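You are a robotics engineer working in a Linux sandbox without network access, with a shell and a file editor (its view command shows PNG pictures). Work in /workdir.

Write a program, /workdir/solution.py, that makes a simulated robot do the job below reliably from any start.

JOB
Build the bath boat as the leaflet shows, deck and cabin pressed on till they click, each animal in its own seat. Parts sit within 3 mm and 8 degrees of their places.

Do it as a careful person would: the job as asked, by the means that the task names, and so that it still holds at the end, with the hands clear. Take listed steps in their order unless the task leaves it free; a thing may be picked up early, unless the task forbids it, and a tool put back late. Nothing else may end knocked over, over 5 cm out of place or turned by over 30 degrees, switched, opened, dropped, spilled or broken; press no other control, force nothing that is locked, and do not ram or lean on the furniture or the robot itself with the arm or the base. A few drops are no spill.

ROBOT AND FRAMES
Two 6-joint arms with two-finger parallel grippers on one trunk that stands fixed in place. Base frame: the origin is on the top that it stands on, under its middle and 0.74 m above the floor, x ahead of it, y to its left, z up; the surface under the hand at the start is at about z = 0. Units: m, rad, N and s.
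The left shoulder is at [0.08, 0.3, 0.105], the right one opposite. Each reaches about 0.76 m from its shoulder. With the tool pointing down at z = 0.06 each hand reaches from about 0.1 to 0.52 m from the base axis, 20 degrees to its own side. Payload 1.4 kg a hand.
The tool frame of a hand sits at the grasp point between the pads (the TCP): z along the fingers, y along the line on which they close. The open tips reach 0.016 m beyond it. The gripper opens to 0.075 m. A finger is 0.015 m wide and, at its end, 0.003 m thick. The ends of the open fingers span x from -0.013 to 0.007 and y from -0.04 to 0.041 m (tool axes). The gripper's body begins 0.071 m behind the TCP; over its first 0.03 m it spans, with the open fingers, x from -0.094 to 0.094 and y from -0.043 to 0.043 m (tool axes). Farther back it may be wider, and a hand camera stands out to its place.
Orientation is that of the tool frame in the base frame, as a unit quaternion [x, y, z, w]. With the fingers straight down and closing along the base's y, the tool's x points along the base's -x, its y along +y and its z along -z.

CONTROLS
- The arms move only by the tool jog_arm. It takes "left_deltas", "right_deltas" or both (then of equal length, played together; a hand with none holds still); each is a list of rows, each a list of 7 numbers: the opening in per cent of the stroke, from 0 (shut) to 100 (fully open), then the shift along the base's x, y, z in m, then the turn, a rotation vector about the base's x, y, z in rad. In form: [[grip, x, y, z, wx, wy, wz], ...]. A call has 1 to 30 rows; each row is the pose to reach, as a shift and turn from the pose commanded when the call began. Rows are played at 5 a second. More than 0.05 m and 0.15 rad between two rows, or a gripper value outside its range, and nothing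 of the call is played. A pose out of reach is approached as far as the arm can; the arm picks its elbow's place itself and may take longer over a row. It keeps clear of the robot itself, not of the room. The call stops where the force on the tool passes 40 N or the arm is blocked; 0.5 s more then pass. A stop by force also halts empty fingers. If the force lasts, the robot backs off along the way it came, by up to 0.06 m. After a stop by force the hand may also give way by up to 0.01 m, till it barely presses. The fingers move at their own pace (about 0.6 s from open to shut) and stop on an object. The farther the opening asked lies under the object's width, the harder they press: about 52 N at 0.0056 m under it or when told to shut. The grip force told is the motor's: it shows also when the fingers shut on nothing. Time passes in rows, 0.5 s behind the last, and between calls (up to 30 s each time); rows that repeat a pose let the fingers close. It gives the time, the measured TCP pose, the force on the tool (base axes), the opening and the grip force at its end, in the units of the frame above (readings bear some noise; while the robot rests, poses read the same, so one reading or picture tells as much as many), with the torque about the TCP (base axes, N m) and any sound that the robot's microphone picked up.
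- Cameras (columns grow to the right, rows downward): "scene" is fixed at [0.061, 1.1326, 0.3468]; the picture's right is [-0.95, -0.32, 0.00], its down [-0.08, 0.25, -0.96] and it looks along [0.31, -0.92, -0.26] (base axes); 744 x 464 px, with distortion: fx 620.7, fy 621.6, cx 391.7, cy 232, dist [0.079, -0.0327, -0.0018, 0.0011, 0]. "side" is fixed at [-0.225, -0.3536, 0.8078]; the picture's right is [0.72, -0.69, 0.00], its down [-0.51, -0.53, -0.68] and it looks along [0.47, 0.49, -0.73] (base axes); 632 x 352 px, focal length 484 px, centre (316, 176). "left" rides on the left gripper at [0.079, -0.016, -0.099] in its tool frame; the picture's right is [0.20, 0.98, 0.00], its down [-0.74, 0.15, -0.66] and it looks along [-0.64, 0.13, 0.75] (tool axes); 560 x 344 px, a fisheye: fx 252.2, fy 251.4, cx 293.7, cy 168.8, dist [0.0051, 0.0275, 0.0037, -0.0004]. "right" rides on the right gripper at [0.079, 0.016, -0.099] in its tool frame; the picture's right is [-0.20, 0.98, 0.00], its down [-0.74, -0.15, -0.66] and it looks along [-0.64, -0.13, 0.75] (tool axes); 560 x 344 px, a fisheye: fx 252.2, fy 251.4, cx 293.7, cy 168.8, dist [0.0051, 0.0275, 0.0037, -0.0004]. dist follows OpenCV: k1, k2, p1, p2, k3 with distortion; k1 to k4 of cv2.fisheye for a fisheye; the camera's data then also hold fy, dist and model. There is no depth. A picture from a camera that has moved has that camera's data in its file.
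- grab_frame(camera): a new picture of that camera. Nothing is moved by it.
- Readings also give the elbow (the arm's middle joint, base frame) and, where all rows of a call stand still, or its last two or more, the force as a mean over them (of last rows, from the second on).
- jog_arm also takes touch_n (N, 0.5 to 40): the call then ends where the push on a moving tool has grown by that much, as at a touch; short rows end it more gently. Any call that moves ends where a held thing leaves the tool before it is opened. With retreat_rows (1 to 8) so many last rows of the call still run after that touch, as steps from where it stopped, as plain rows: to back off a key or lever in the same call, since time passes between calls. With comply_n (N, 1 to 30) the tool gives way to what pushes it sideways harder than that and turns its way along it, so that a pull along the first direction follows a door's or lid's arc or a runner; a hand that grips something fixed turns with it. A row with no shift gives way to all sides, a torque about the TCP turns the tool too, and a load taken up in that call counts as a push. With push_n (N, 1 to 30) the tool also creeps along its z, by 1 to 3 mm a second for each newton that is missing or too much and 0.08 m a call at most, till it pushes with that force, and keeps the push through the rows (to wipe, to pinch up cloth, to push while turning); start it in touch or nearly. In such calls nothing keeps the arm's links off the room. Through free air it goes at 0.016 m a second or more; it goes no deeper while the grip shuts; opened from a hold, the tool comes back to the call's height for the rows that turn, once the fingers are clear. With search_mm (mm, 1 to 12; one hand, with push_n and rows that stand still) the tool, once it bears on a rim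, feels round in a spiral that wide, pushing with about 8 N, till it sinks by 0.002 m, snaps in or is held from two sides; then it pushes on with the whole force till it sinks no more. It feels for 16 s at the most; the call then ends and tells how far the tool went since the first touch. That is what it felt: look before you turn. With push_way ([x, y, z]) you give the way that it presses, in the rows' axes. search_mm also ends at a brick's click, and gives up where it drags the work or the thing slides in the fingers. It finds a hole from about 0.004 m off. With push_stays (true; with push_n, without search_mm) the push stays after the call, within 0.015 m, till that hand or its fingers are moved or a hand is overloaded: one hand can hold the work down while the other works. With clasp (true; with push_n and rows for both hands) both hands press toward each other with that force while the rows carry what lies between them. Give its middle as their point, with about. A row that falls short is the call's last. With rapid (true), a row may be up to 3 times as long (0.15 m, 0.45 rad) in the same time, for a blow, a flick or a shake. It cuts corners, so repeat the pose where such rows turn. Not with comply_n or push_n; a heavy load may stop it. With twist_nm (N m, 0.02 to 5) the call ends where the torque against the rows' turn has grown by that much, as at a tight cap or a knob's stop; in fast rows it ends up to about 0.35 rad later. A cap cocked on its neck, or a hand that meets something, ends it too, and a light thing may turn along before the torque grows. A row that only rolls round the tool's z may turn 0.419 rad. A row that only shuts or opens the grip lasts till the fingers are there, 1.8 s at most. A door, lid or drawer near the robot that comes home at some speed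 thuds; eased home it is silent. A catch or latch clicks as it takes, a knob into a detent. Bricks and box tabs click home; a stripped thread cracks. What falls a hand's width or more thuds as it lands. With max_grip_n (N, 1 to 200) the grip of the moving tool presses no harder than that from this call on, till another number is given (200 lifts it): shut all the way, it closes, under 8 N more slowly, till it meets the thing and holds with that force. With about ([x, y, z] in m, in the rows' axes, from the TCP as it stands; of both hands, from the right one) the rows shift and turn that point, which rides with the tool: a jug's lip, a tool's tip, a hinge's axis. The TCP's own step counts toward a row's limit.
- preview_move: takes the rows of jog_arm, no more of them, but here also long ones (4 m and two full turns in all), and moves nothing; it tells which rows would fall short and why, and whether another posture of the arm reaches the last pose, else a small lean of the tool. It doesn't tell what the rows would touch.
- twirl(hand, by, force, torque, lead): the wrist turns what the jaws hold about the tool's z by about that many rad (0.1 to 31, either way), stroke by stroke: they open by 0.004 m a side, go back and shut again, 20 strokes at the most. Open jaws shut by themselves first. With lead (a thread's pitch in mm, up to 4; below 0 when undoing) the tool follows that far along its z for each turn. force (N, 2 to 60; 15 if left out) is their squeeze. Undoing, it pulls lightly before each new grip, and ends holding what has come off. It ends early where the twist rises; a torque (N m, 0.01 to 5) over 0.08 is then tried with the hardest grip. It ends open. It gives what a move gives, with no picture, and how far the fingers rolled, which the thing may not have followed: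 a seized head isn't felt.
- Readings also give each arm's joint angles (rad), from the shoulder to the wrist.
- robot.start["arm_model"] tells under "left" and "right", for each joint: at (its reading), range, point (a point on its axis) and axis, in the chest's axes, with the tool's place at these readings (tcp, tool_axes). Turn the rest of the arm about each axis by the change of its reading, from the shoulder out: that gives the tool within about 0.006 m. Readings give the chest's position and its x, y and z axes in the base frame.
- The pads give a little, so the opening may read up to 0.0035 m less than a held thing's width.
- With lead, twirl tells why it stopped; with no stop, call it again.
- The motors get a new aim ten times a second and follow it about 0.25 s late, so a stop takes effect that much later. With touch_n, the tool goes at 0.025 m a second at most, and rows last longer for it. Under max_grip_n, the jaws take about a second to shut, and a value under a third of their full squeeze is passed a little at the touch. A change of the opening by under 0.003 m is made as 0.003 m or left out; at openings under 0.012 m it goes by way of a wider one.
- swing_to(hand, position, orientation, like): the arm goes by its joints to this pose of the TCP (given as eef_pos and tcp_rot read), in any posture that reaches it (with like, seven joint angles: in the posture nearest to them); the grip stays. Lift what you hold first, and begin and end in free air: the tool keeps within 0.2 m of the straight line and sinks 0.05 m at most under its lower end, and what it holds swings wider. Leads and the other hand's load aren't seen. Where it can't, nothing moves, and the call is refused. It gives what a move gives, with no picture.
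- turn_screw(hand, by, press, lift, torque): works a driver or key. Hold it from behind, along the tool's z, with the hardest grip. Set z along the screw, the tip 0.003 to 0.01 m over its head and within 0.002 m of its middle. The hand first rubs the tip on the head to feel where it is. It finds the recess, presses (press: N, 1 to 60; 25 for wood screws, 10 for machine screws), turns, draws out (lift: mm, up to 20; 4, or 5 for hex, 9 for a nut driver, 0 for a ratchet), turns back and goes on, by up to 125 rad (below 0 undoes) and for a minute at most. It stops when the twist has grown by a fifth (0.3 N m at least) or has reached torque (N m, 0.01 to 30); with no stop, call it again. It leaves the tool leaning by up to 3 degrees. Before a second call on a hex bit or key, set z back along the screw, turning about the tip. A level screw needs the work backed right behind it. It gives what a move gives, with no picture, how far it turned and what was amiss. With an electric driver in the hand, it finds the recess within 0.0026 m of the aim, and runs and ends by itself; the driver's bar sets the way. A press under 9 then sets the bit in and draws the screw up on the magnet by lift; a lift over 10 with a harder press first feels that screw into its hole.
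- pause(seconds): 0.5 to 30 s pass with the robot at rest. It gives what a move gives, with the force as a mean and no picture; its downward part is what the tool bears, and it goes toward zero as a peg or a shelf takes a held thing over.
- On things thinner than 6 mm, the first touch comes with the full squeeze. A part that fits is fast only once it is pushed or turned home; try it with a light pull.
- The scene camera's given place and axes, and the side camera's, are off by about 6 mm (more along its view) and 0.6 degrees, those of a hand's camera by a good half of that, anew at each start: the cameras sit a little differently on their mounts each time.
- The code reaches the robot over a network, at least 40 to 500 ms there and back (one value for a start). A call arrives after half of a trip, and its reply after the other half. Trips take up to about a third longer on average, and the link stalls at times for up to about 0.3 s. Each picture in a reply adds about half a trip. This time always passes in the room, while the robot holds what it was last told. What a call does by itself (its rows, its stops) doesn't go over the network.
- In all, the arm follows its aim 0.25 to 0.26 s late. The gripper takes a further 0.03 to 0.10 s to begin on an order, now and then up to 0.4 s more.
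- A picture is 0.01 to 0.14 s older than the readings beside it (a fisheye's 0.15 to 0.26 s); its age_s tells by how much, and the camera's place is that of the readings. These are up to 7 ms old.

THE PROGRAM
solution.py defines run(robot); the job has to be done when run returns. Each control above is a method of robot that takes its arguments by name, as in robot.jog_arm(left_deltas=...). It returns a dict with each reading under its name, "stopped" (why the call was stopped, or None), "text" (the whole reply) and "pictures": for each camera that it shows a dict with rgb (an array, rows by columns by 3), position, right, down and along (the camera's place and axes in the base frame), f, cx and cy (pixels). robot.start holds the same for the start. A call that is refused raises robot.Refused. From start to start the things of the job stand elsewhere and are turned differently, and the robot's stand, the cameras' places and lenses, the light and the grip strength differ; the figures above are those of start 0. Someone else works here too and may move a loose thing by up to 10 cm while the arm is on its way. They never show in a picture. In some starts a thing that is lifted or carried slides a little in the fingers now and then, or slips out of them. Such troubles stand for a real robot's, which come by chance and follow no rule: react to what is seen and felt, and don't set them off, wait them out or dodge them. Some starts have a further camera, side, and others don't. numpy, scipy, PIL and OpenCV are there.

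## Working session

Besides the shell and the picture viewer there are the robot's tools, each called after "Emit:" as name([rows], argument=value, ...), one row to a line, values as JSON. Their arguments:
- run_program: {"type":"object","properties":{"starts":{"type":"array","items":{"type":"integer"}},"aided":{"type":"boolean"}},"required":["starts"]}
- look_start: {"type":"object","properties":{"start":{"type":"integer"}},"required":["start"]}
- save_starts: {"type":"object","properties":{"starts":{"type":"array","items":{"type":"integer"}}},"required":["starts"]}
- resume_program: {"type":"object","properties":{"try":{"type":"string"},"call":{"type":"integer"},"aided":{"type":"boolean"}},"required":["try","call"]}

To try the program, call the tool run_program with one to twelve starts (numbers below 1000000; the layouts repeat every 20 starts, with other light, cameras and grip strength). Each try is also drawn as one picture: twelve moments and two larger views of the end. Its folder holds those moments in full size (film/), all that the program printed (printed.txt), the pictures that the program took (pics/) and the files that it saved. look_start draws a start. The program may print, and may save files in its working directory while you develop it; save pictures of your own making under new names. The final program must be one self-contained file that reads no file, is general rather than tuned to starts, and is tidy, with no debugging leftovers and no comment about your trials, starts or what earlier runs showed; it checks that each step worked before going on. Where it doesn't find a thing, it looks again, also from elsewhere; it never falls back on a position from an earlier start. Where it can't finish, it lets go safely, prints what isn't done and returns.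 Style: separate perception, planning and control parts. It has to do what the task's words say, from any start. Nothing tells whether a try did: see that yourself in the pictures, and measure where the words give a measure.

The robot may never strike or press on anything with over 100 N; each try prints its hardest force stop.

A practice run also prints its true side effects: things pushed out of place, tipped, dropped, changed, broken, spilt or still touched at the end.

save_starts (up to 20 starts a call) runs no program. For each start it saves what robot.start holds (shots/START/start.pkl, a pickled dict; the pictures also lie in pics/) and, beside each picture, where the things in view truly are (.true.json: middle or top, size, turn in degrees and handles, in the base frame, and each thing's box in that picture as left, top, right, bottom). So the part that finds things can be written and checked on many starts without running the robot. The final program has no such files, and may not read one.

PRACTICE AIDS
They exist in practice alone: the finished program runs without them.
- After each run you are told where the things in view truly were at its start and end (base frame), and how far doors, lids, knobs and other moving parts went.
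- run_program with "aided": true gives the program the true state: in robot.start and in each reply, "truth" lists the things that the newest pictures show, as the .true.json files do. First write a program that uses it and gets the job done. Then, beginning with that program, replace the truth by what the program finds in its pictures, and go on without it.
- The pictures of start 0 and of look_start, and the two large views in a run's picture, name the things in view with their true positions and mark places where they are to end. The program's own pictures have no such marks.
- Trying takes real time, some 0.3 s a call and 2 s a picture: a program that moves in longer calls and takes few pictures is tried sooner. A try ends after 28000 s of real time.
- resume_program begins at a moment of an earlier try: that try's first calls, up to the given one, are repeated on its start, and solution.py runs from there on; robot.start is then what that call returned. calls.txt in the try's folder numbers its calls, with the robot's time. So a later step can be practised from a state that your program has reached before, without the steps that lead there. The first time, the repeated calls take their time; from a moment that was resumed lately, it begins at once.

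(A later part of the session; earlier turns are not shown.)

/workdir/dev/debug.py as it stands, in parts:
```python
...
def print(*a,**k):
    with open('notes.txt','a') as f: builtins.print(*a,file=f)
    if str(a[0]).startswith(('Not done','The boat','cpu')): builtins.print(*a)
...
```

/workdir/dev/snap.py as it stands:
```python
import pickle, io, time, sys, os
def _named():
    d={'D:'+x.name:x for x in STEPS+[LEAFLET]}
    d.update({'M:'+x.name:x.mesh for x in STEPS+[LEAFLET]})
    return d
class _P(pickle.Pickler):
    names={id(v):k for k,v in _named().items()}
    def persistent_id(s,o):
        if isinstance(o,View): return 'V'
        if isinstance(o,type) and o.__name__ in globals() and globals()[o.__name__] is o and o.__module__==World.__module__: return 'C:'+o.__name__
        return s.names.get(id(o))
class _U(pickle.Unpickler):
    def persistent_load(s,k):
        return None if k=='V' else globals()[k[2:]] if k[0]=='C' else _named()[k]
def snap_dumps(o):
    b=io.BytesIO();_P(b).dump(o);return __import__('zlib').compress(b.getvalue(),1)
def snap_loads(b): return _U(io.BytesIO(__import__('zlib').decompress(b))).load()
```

```bash
cd /workdir/src; cat 46_scout.py; grep -n "rests" *.py; sed -n '/def rests/,/^    def /p' 20_mesh.py; cat ../dev/t33.py; cat ../dev/ed.py; cat ../dev/t36.py; cat ../dev/x_prev.py
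```

```text
# ======================================================================================
# Planning: where to look and where to wait
# ======================================================================================

SAFE_HEIGHT = 0.1  # a hand above this clears every loose part, known or not


def random_postures(count, low, high):
    """Joints with the bearing, shoulder, elbow, outward lean, side lean and roll within bounds."""
    joints = RANDOM.uniform(low, high, (count, 6))
    joints[:, 3] = np.pi - joints[:, 1] - joints[:, 2] - joints[:, 3]
    joints[:, 4] += np.pi / 2
    return joints[np.isfinite(strain(joints))]


def in_the_clear(world, room, joints):
    """Whether postures are fit to stay in: high enough, over the table and away from all things."""
    over_table = world.table.inside(room.arm.links_at(joints)[:, 6, :3, 3]) > 0
    return (room.heights(joints) > SAFE_HEIGHT) & over_table & (room.clearance(joints) > 0.02)


def waiting_postures(world, arm, other_links):
    """Folded postures that suit the other arm's next posture, those that leave most room first."""
    room = Room.as_it_is(world, arm)
    room.avoid(other_links)
    joints = np.r_[random_postures(400, (-2.0, -0.6, 1.7, 0, -0.1, -0.3), (2.0, -0.2, 2.3, 0.5, 0.1, 0.3)),
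                   random_postures(200, (-2.3, -0.2, 1.0, 0, -0.1, -0.3), (0.5, 0.5, 2.0, 0.5, 0.1, 0.3))]
    joints = joints[in_the_clear(world, room, joints)]
    places = arm.links_at(joints)[:, 3:, :3, 3]
    inward = np.max(-arm.sign * places[..., 1], 1) + 0.15 * np.max(places[..., 0], 1)
    return joints[np.argsort(inward + 0.1 * norm((joints - arm.joints) * JOINT_PACE))]


class Scout:
    """Keeps track of the ground that is still to be looked over, and chooses viewpoints."""

    def __init__(self, world):
        self.world = world
        x, y = np.meshgrid(np.arange(-0.24, 0.85, 0.03), np.arange(-1.05, 1.06, 0.03))
        spots = np.c_[x.ravel(), y.ravel(), np.full(x.size, 0.015)]
        self.spots = spots[in_work_zone(spots)]
        self.need = np.ones(len(self.spots))
        self.eyes = []  # whence the pictures were taken

    def renew(self, around=None):
        """Make all ground worth another look, most of all around a point."""
        self.need = np.ones(len(self.spots))
        if around is not None:
            self.need += 12 * np.exp(-norm((self.spots - around)[:, :2]) / 0.08)

    def take_in(self, look):
        self.eyes.append(look.view.pose[:3, 3])
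        sharpness = self._sharpness(look.view, carry(invert(look.view.pose), self.spots))
        if self.world.missing:
            shown = Backdrop(look.view, self.world.bodies()).shows(self.spots)
            self.need *= 1 - 0.75 * sharpness * np.where(shown, 1, 0.3)

    @staticmethod
    def _sharpness(view, points):
        """How well points in a camera's frame would show, from 0 to 1."""
        scale = view.focal[0] / np.maximum(norm(points), 0.01) * MM
        return view.shows(view.project(points), 25) * (points[..., 2] > 0) * np.clip(2 * scale - 0.7, 0, 1)

    def next_views(self):
        """Views of the ground that most needs it, and of the unsure sightings of missing parts."""
        world = self.world
        likely = (world.table.inside(self.spots) > -0.06) & (world.table.before_wall(self.spots) > 0)
        wanted = [world.whole_mesh(part) for part in world.missing]
        guesses = [guess.frame[:3, 3] for guess in world.guesses if guess.mesh in wanted]
        return self.views_of(np.concatenate([self.spots[likely], np.reshape(guesses, (-1, 3))]),
                             np.r_[self.need[likely], np.full(len(guesses), 25)])

    def views_of(self, points, weights, arms=None):
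        """Arms with postures from which weighted points show well, each with its worth, best first."""
        views = []
        for arm in arms or [arm for arm in self.world.arms.values() if arm.held is None]:
            camera = self.world.cameras[arm.side]
            joints = random_postures(1500, (-2.4, -0.5, 0.7, -0.2, -0.5, -1.8), (2.4, 0.9, 2.2, 0.8, 0.5, 1.8))
            tools = arm.links_at(joints)[:, 6]
            level = np.abs(tools[:, 2, 3] - SAFE_HEIGHT - 0.08) < 0.06
            joints, eyes = joints[level], tools[level] @ camera.local
            seen, novelty = carry(invert(eyes), points), norm(eyes[:, None, :3, 3] - self.eyes[-4:]).min(1)
            fingers = Backdrop(camera.view, [(gripper_mesh(STROKE), camera.view.pose @ invert(camera.local))])
            worth = (self._sharpness(camera.view, seen) * fingers.locate(seen)[2]) @ weights
            worth *= np.minimum(novelty / 0.1, 1) / (1 + 0.6 * norm((joints - arm.joints) * JOINT_PACE))
            best = np.argsort(-worth)[:60]
            best = best[in_the_clear(self.world, Room.as_it_is(self.world, arm), joints[best])]
            views += [(worth[k], arm, joints[k]) for k in best]
        return sorted(views, key=lambda view: -view[0])
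20_mesh.py:221:    def rests(self):
20_mesh.py:226:        rests = [np.eye(4)]
20_mesh.py:230:            if steady and all(rest[2, :3] @ downs[k] > -0.87 for rest in rests):
20_mesh.py:231:                rests.append(pose(turn_onto(downs[k], -UP), UP * (heights[k] + downs[k] @ self.centre)))
20_mesh.py:232:        return np.array(rests)
35_detect.py:29:def propose(backdrop, mesh, rests, cells, count=300, weigh=lambda frames: 1):
35_detect.py:30:    """The pose of a mesh, lying in one of its rests, that best accounts for a patch of the view."""
35_detect.py:31:    count *= min(len(rests), 3)
35_detect.py:33:    frames = pose(rot_z(RANDOM.uniform(0, 2 * np.pi, count))) @ rests[np.arange(count) % len(rests)]
35_detect.py:56:        frame, score = propose(backdrop, mesh, mesh.rests[:1], cells, 2000, standing)
35_detect.py:73:        """Yield a fit for each thing found; `wanted` gives the rests to try for each mesh."""
35_detect.py:81:            fit = self._explain(patch, {mesh: rests for mesh, rests in wanted.items()
35_detect.py:91:        proposals = [(*propose(self.backdrop, mesh, rests, patch), mesh) for mesh, rests in rivals.items()]
36_world.py:220:        """Keep the belief open to correction, most of all while it rests on few pictures."""
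36_world.py:375:        wanted = {mesh: mesh.rests[:None if part.may_lie and not part.found else 1]
44_hops.py:175:    rests = [np.eye(4)] + [part.rest] * bool(part.rest[2, 2] < 0.97)
44_hops.py:176:    return cheapest([straight] + [hop_to_table(world, part, rest, picks, onward) for rest in rests])
    def rests(self):
        """Poses in which the mesh can lie on level ground; the first is upright."""
        planes = ConvexHull(self.corners - self.centre).equations
        downs, heights = planes[:, :3], -planes[:, 3]
        lowest = np.where(downs @ downs.T > 0.95, heights, np.inf).min(1)
        rests = [np.eye(4)]
        for k in np.argsort(heights):
            tipping = np.max((self.corners - self.centre) @ unit(downs[k] + 0.1 * VIEWPOINTS).T, 0)
            steady = heights[k] < min(lowest[k], tipping.min()) + 0.3 * MM
            if steady and all(rest[2, :3] @ downs[k] > -0.87 for rest in rests):
                rests.append(pose(turn_onto(downs[k], -UP), UP * (heights[k] + downs[k] @ self.centre)))
        return np.array(rests)

    def skin(self, spacing):
from load import *
import re
D=[]
for r in sorted(glob.glob('/workdir/runs/018_*')):
    r=os.path.basename(r);L=pickle.load(open(run_dir(r)+'/log.pkl','rb'));w=snap(r,0,'scene')[0]
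    ways={};last=None
    for l in open(run_dir(r)+'/notes.txt'):
        m=re.match(r'\s*overrun \[([^]]*)\] \[([^]]*)\]',l)
        if m: last=(np.array(m[1].split(),float),np.array(m[2].split(),float));continue
        m=re.match(r'\s*#(\d+) ',l)
        if m and last: ways[int(m[1])-1]=last
        if m or 'put' in l: last=None
    C={s:ideal_tool(x.sign,x.joints) for s,x in w.arms.items()};z0={s:C[s][2,3] for s in C};bad=set();ep=0
    for n,name,kw,rep in L:
        if name!='jog_arm': continue
        s=list(kw)[0].split('_')[0];d=np.array(kw[s+'_deltas']);C[s]=nudge(C[s],d[-1,1:]);q=World.joints_in(rep,s)
        if rep['stopped'] or 'out of reach' in rep['text']: bad.add(s)
        if norm(d[-1,1:4])>.06: ep+=1
        if n in ways and s not in bad:
            qc=ideal_joints(SIDES[s],C[s]);J=joint_twists(SIDES[s],link_frames(SIDES[s],q))
            D.append(dict(key=(r,s),n=n,ep=(r,ep),lag=(qc-q)*1000,way=ways[n][1],over=ways[n][0],Ji=np.linalg.inv(J),tau=gravity_torques(SIDES[s],q),z0=z0[s],q=q))
pickle.dump(D,open('lag.pkl','wb'));print(len(D))
keys=sorted({d['key'] for d in D});K=len(keys)
# unknowns: per joint [way, way*|tau|, 1, tau], per key Cartesian e(6)
A=[];y=[]
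for d in D:
    for j in range(6):
        a=np.zeros(24+6*K);a[4*j:4*j+4]=d['way'][j],d['way'][j]*abs(d['tau'][j]),1,d['tau'][j];k=24+6*keys.index(d['key']);a[k:k+6]=d['Ji'][j];A.append(a);y.append(d['lag'][j])
A=np.array(A);y=np.array(y);reg=np.r_[np.tile([.01,.3,.3,1],6),np.tile([1,1,.3,.3,.3,.3],K)];wt=np.ones(len(y))
for _ in range(5):
    x=np.linalg.solve((A.T*wt)@A/9+np.diag(reg**2),(A.T*wt)@y/9);res=y-A@x;wt=1/(1+(res/6)**2)
print(x[:24].reshape(6,4).round(2));res=res.reshape(-1,6);print('sd',res.std(0).round(1),'mad',(1.48*np.median(abs(res),0)).round(1))
for k,key in enumerate(keys):
    m=np.array([d['key']==key for d in D]);W=np.array([d['way'] for d in D])
    print(key,m.sum(),'z0 %.1f'%(1000*[d for d in D if d['key']==key][0]['z0']),x[24+6*k:30+6*k].round(1),'way-res',(res*W)[m].mean(0).round(1))
first=np.array([i==0 or D[i]['ep']!=D[i-1]['ep'] for i in range(len(D))]);O=np.array([d['over'] for d in D])
print('first overrun rms',np.sqrt((O[first]**2).mean(0)).round(1),'later',np.sqrt((O[~first]**2).mean(0)).round(1))
print('within-episode diff/sqrt2',(np.diff(res,axis=0)[~first[1:]].std(0)/2**.5).round(1))
def sub(f,a,b):
    f='/workdir/src/'+f;s=open(f).read();assert s.count(a)>=1,(f,a);open(f,'w').write(s.replace(a,b))
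def between(f,a,b,new):
    f='/workdir/src/'+f;s=open(f).read();i=s.index(a);j=s.index(b,i) if b else len(s);open(f,'w').write(s[:i]+new+s[j:])
from load import *
import re,collections
D=pickle.load(open(run_dir('019_')+'/prev.pkl','rb'))
w=true_world(0)
for t in w.things: t.found=False
w.table.wall=None
for a in w.arms.values(): a.errors[:]=0;a.correct(0)
OK=[];BAD=[];print(collections.Counter(m for s,q,r in D for m in re.findall(r'\(row \d+: ([^;]*)',r)))
for s,qs,r in D:
    m=re.search(r'short: row (\d+).*?: ([^;]*)',r);k=int(m[1])-1 if m else len(qs)
    if k>8: OK+= [(s,q) for q in qs[max(8,k-2):k]]
    if m and k>8: BAD.append((s,qs[k],m[2]))
def gaps(s,q):
    arm=w.arms[s];room=Room(w,arm,.03);links=arm.links_at(q[None]);hand=carry(links[:,6],room.hand[:,:3]);sets={'hand':(hand,room.hand[:,3])};o={}
    for j,pr in LINK_PROBES.items(): sets['L%d'%j]=(carry(links[:,j],pr[:,:3]),pr[:,3])
    for sn,(pts,rad) in sets.items():
        o[sn+'-post']=gaps_to(POST,np.eye(4),pts,rad,.15)[0]
    front=room.hand[:,2]>-0.13
    for j in range(4): o['self%d'%j]=gaps_to(LINKS[j],links[:,j],hand[:,front],room.hand[front,3],.15)[0]
    return o
if __name__=='__main__':
  for nm,S in (('ok',OK),('bad',BAD)):
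    G=[gaps(*x[:2]) for x in S];by=collections.defaultdict(list)
    for g in G: k=min(g,key=g.get);by[k].append(g[k]*1000)
    for k,v in by.items(): print(nm,k,len(v),np.percentile(v,[0,10,30,50,70,90,100]).round())
  import matplotlib;matplotlib.use('Agg')

def run(robot):
    out=[]
    for it in range(700):
        side=('left','right')[it%2];sign=SIDES[side];q0=World.joints_in(robot.start,side);T0=ideal_tool(sign,q0)
        while True:
            if it%4<2: a=RANDOM.uniform(0,6.3);p=np.array([0,0,0])+RANDOM.uniform(.05,.22)*rot_z(a)[:,0]
            else: a=RANDOM.uniform(0,6.3);p=foot_of(sign)[:3,3]*[1,1,0]+RANDOM.uniform(.06,.17)*rot_z(a)[:,0]
            p[2]=RANDOM.uniform(.01,.06) if RANDOM.random()<.6 else RANDOM.uniform(.06,.2)
            R=rot_z(RANDOM.uniform(0,6.3))@rot_y(RANDOM.normal()*.4)@DOWN
            q=ideal_joints(sign,pose(R,p))
            if np.all((q>SAFE_LOW)&(q<SAFE_HIGH)): break
        # come in from farther out and higher up
        away=unit((p-(0 if it%4<2 else foot_of(sign)[:3,3]))*[1,1,0])
        line=np.array([pose(R,p+d*unit(away+.3*UP)) for d in np.linspace(.12,0,21)]);ql=ideal_joints(sign,line)
        if not np.all((ql>SAFE_LOW)&(ql<SAFE_HIGH)): continue
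        qs=np.r_[np.linspace(q0,ql[0],10)[1:-1],ql]
        d=np.c_[np.full(len(qs),40.),difference(ideal_tool(sign,qs),T0)]
        try: r=robot.preview_move(**{side+'_deltas':d.tolist()})['text']
        except robot.Refused as e: r='REFUSED '+str(e)
        out.append((side,qs,r))
    pickle.dump(out,open('prev.pkl','wb'));print('Not done',len(out))
```

```bash
cd /workdir/dev; cat load.py; cat t22.py; cat build.py; cat debug.py; cat t37.py
```

```text
import os
os.environ.setdefault('OPENBLAS_NUM_THREADS','1')
import pickle,json,glob,time,sys
def _load(*files):
    for f in files: exec(compile(open(f if f[0]=='/' else '/workdir/'+f).read(),f,'exec'),globals())
_load(*sorted(glob.glob('/workdir/src/*.py')))
np.set_printoptions(precision=4,suppress=True,linewidth=170)
_load('dev/tools.py','dev/snap.py')
from load import *
import load;load.note=lambda *a:0
def sim(w,start=0):
    b=Builder.__new__(Builder);b.world=w;b.hull=w.parts['hull'];b.done=set(list(w.parts.values())[:start]);b.cleared=set();out=[]
    for p in list(w.parts.values())[start:]:
        o=[]
        for k in range(6 if p.found else 0):
            t=time.time();h=b._choose(p);t=time.time()-t
            o.append(('-' if p is b.hull else 'NONE') if h is None else '%s%s%.0f/%.1f'%('' if h.part is p else '['+h.part.name+']',h.arm.side[0],grasps_of(h.part.design).widths[h.pick]/MM,h.cost)+('(%.0fs)'%t)*(t>8))
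            if h is None or h.site is None: break
            h.part.put(None,h.site,lying(1,1))
            if h.part is not p: b.cleared.add(h.part)
            if p is b.hull: break
        if p is not b.hull: p.put(w.parts[p.design.base],shift(*np.array(p.design.seat)*MM),lying(1,1));p.found=True
        b.done.add(p);out.append(p.name.split()[-1][:3]+':'+'>'.join(o))
    return ' '.join(out)
if __name__=='__main__':
  for i in map(int,sys.argv[1:]): print(i,sim(true_world(i)),flush=True)
import glob,sys
src='\n\n'.join(open(f).read().strip('\n')+'\n' for f in sorted(glob.glob('/workdir/src/*.py')))
if 'final' not in sys.argv:
    src="import os\nos.environ.setdefault('OPENBLAS_NUM_THREADS','1')\n"+src+'\n'+''.join(open('/workdir/dev/'+f).read() for f in ['tools.py','snap.py']+[a for a in sys.argv[1:]]+['debug.py'])
open('/workdir/solution.py','w').write(src);print(len(src.splitlines()),'lines')
np.set_printoptions(precision=4,suppress=True,linewidth=170)
import builtins
def print(*a,**k):
    with open('notes.txt','a') as f: builtins.print(*a,file=f)
    if str(a[0]).startswith(('Not done','The boat','cpu')): builtins.print(*a)
class _Log:
    def __init__(s,robot):
        s._r=robot;s.start=robot.start;s.Refused=robot.Refused;s.n=0;s.truth=None;s.log=[];s.t=0
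    def __getattr__(s,name):
        def call(**kw):
            r=getattr(s._r,name)(**kw);s.n+=1;s.truth=r.get('truth',s.truth);s.t=r.get('time_s',s.t)
            s.log.append((s.n,name,kw,{k:v for k,v in r.items() if k!='pictures'}));return r
        return call
_observe=World.observe
def _obs(w,name,pic):
    os.makedirs('snap',exist_ok=True)
    votes=w.table.points;w.table.points=None
    open('snap/%03d_%s.pkl'%(LOG.n,name),'wb').write(snap_dumps((w,name,{k:v for k,v in pic.items() if k!='rgb'},LOG.truth)));w.table.points=votes
    miss=set(w.missing);t=time.process_time();k=_observe(w,name,pic)
    print('    #%d %s t%.0f %.1fs fits:%s%s%s%s'%(LOG.n,name[0],LOG.t,time.process_time()-t,','.join('%s%d'%(x.name.split()[-1][:3],f.support*10) for x,f in k.fits.items()),
        ' DENIED '+','.join(x.name for x in k.denied) if k.denied else '',' NEW '+','.join(x.name for x in miss-set(w.missing)) if miss-set(w.missing) else '',
        ' LOST '+','.join(x.name for x in set(w.missing)-miss) if set(w.missing)-miss else ''),flush=True)
    return k
World.observe=_obs
_run=run
def run(robot):
    global LOG
    LOG=_Log(robot)
    try: _run(LOG)
    finally:
        pickle.dump(LOG.log,open('log.pkl','wb'));print('cpu',time.process_time(),'calls',LOG.n)
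from t36 import *
def parts(s,q):
    arm=w.arms[s];links=arm.links_at(q[None]);o={}
    for nm,pr in (('fin',finger_probes(.03)),('palm',PALM_PROBES[PALM_PROBES[:,2]>-.09]),('rod',PALM_PROBES[PALM_PROBES[:,2]<=-.09]),('cam',camera_probes(arm.sign))):
        P=carry(links[:,6],pr[:,:3])
        for bn,(m,f) in {'post':(POST,np.eye(4)),**{'L%d'%j:(LINKS[j],links[0,j]) for j in range(3)}}.items():
            d=m.distance(carry(invert(f),P[0]))-pr[:,3];k=d.argmin();o[nm+'-'+bn]=(d[k],pr[k,:3],carry(invert(f),P[0,k]))
    return o
if __name__=='__main__':
  for s,q,why in BAD:
    g=gaps(s,q)
    if min(g.values())>.003 and 'body' in why:
        o=parts(s,q);ks=sorted(o,key=lambda k:o[k][0])[:2]
        print(s[0],q.round(2),'z%.0f'%(ideal_tool(SIDES[s],q)[2,3]/MM),' | '.join('%s %.0f %s %s'%(k,o[k][0]/MM,(o[k][1]/MM).round(),(o[k][2]/MM).round()) for k in ks))
```

```bash
cd /workdir/dev; cat > t38.py <<'E'
from load import *
D=pickle.load(open('lag.pkl','rb'))
L=np.array([d['lag'] for d in D]);W=np.array([d['way'] for d in D]);T=np.array([d['tau'] for d in D]);K=[d['key'] for d in D]
print(len(D),'tau range',T.min(0).round(2),T.max(0).round(2))
def fit(cols):
    out=[]
    for j in range(6):
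        A=np.c_[W[:,j],W[:,j]*abs(T[:,j]),np.ones(len(D)),T[:,j]][:,cols];y=L[:,j];wt=np.ones(len(y))
        for _ in range(6):
            x=np.linalg.solve((A.T*wt)@A+np.eye(len(cols))*.5,(A.T*wt)@y);r=y-A@x;wt=1/(1+(r/6)**2)
        out.append(np.r_[x,r.std(),1.48*np.median(abs(r))])
    print(cols);print(np.array(out).T.round(2))
fit([0]);fit([0,1]);fit([0,2]);fit([0,1,2]);fit([0,1,2,3])
print('now',(L-W*np.array([7, 17, 13, 10, 13, 10])).std(0).round(1))
for k in sorted(set(K)):
    m=np.array([x==k for x in K]);print(k,m.sum(),(L*W)[m].mean(0).round(1))
E
python3 t38.py
```

```text
407 tau range [ 0.    1.18  3.28 -0.94 -0.43 -0.01] [ 0.   14.26  6.64  1.32  0.41  0.01]
[0]
[[ 5.56 16.08  9.87 10.67 11.13  9.64]
 [ 4.57 11.52 12.15 12.09  9.56  5.69]
 [ 2.63  6.73  5.67  5.08  3.38  3.12]]
[0, 1]
[[ 5.56  6.59  8.82  9.17 10.61  9.64]
 [ 0.    1.27  0.2   6.95  7.93 -0.1 ]
 [ 4.57 10.65 12.16 12.05  9.54  5.69]
 [ 2.63  3.93  5.78  4.97  3.15  3.12]]
[0, 2]
[[ 5.37 16.09 11.44  2.03  3.06  9.28]
 [ 0.55 -0.05 -1.7  -8.69  8.21  0.82]
 [ 4.56 11.52 12.13 11.93  9.33  5.65]
 [ 2.64  6.75  5.66  5.02  3.33  3.18]]
[0, 1, 2]
[[ 5.37  7.62 11.5  -0.33  2.89  9.28]
 [ 0.    1.36 -0.01  6.87  6.23 -0.06]
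 [ 0.55 -2.05 -1.7  -9.57  7.98  0.82]
 [ 4.56 10.55 12.13 11.81  9.28  5.65]
 [ 2.64  3.76  5.66  4.93  3.23  3.18]]
[0, 1, 2, 3]
[[ 5.37  8.44  7.48  0.88  2.91  9.28]
 [ 0.    1.2   0.65  4.38  5.68 -0.06]
 [ 0.55 -2.98  6.34 -8.42  7.99  0.82]
 [ 0.    0.18 -1.42 -3.33 -3.06 -0.09]
 [ 4.56 10.57 12.11 11.76  9.26  5.65]
 [ 2.64  3.76  5.5   5.07  3.26  3.18]]
now [ 4.8 11.5 12.2 12.1 10.   5.8]
('018_start21', 'right') 47 [ 5.9 19.3  9.6 10.5  8.9  8.7]
('018_start25', 'left') 80 [ 7.  16.8  8.8 10.7 11.8  9.6]
('018_start25', 'right') 4 [ 6.2  7.6 11.9  6.8  8.4  6.8]
('018_start26', 'left') 93 [ 5.8 16.7 13.  13.3 11.8  9.9]
('018_start26', 'right') 5 [ 8.4 10.3 13.  12.  14.  10.1]
('018_start27', 'left') 101 [ 4.2 16.   8.2  9.8 11.3 10. ]
('018_start27', 'right') 7 [ 8.  10.4 11.9 11.  14.9 13. ]
('018_start29', 'right') 12 [ 5.5 17.9 10.6 11.8 11.3  7.8]
('018_start31', 'left') 58 [ 5.3  3.5 -6.  -8.4  2.5  8.3]
```

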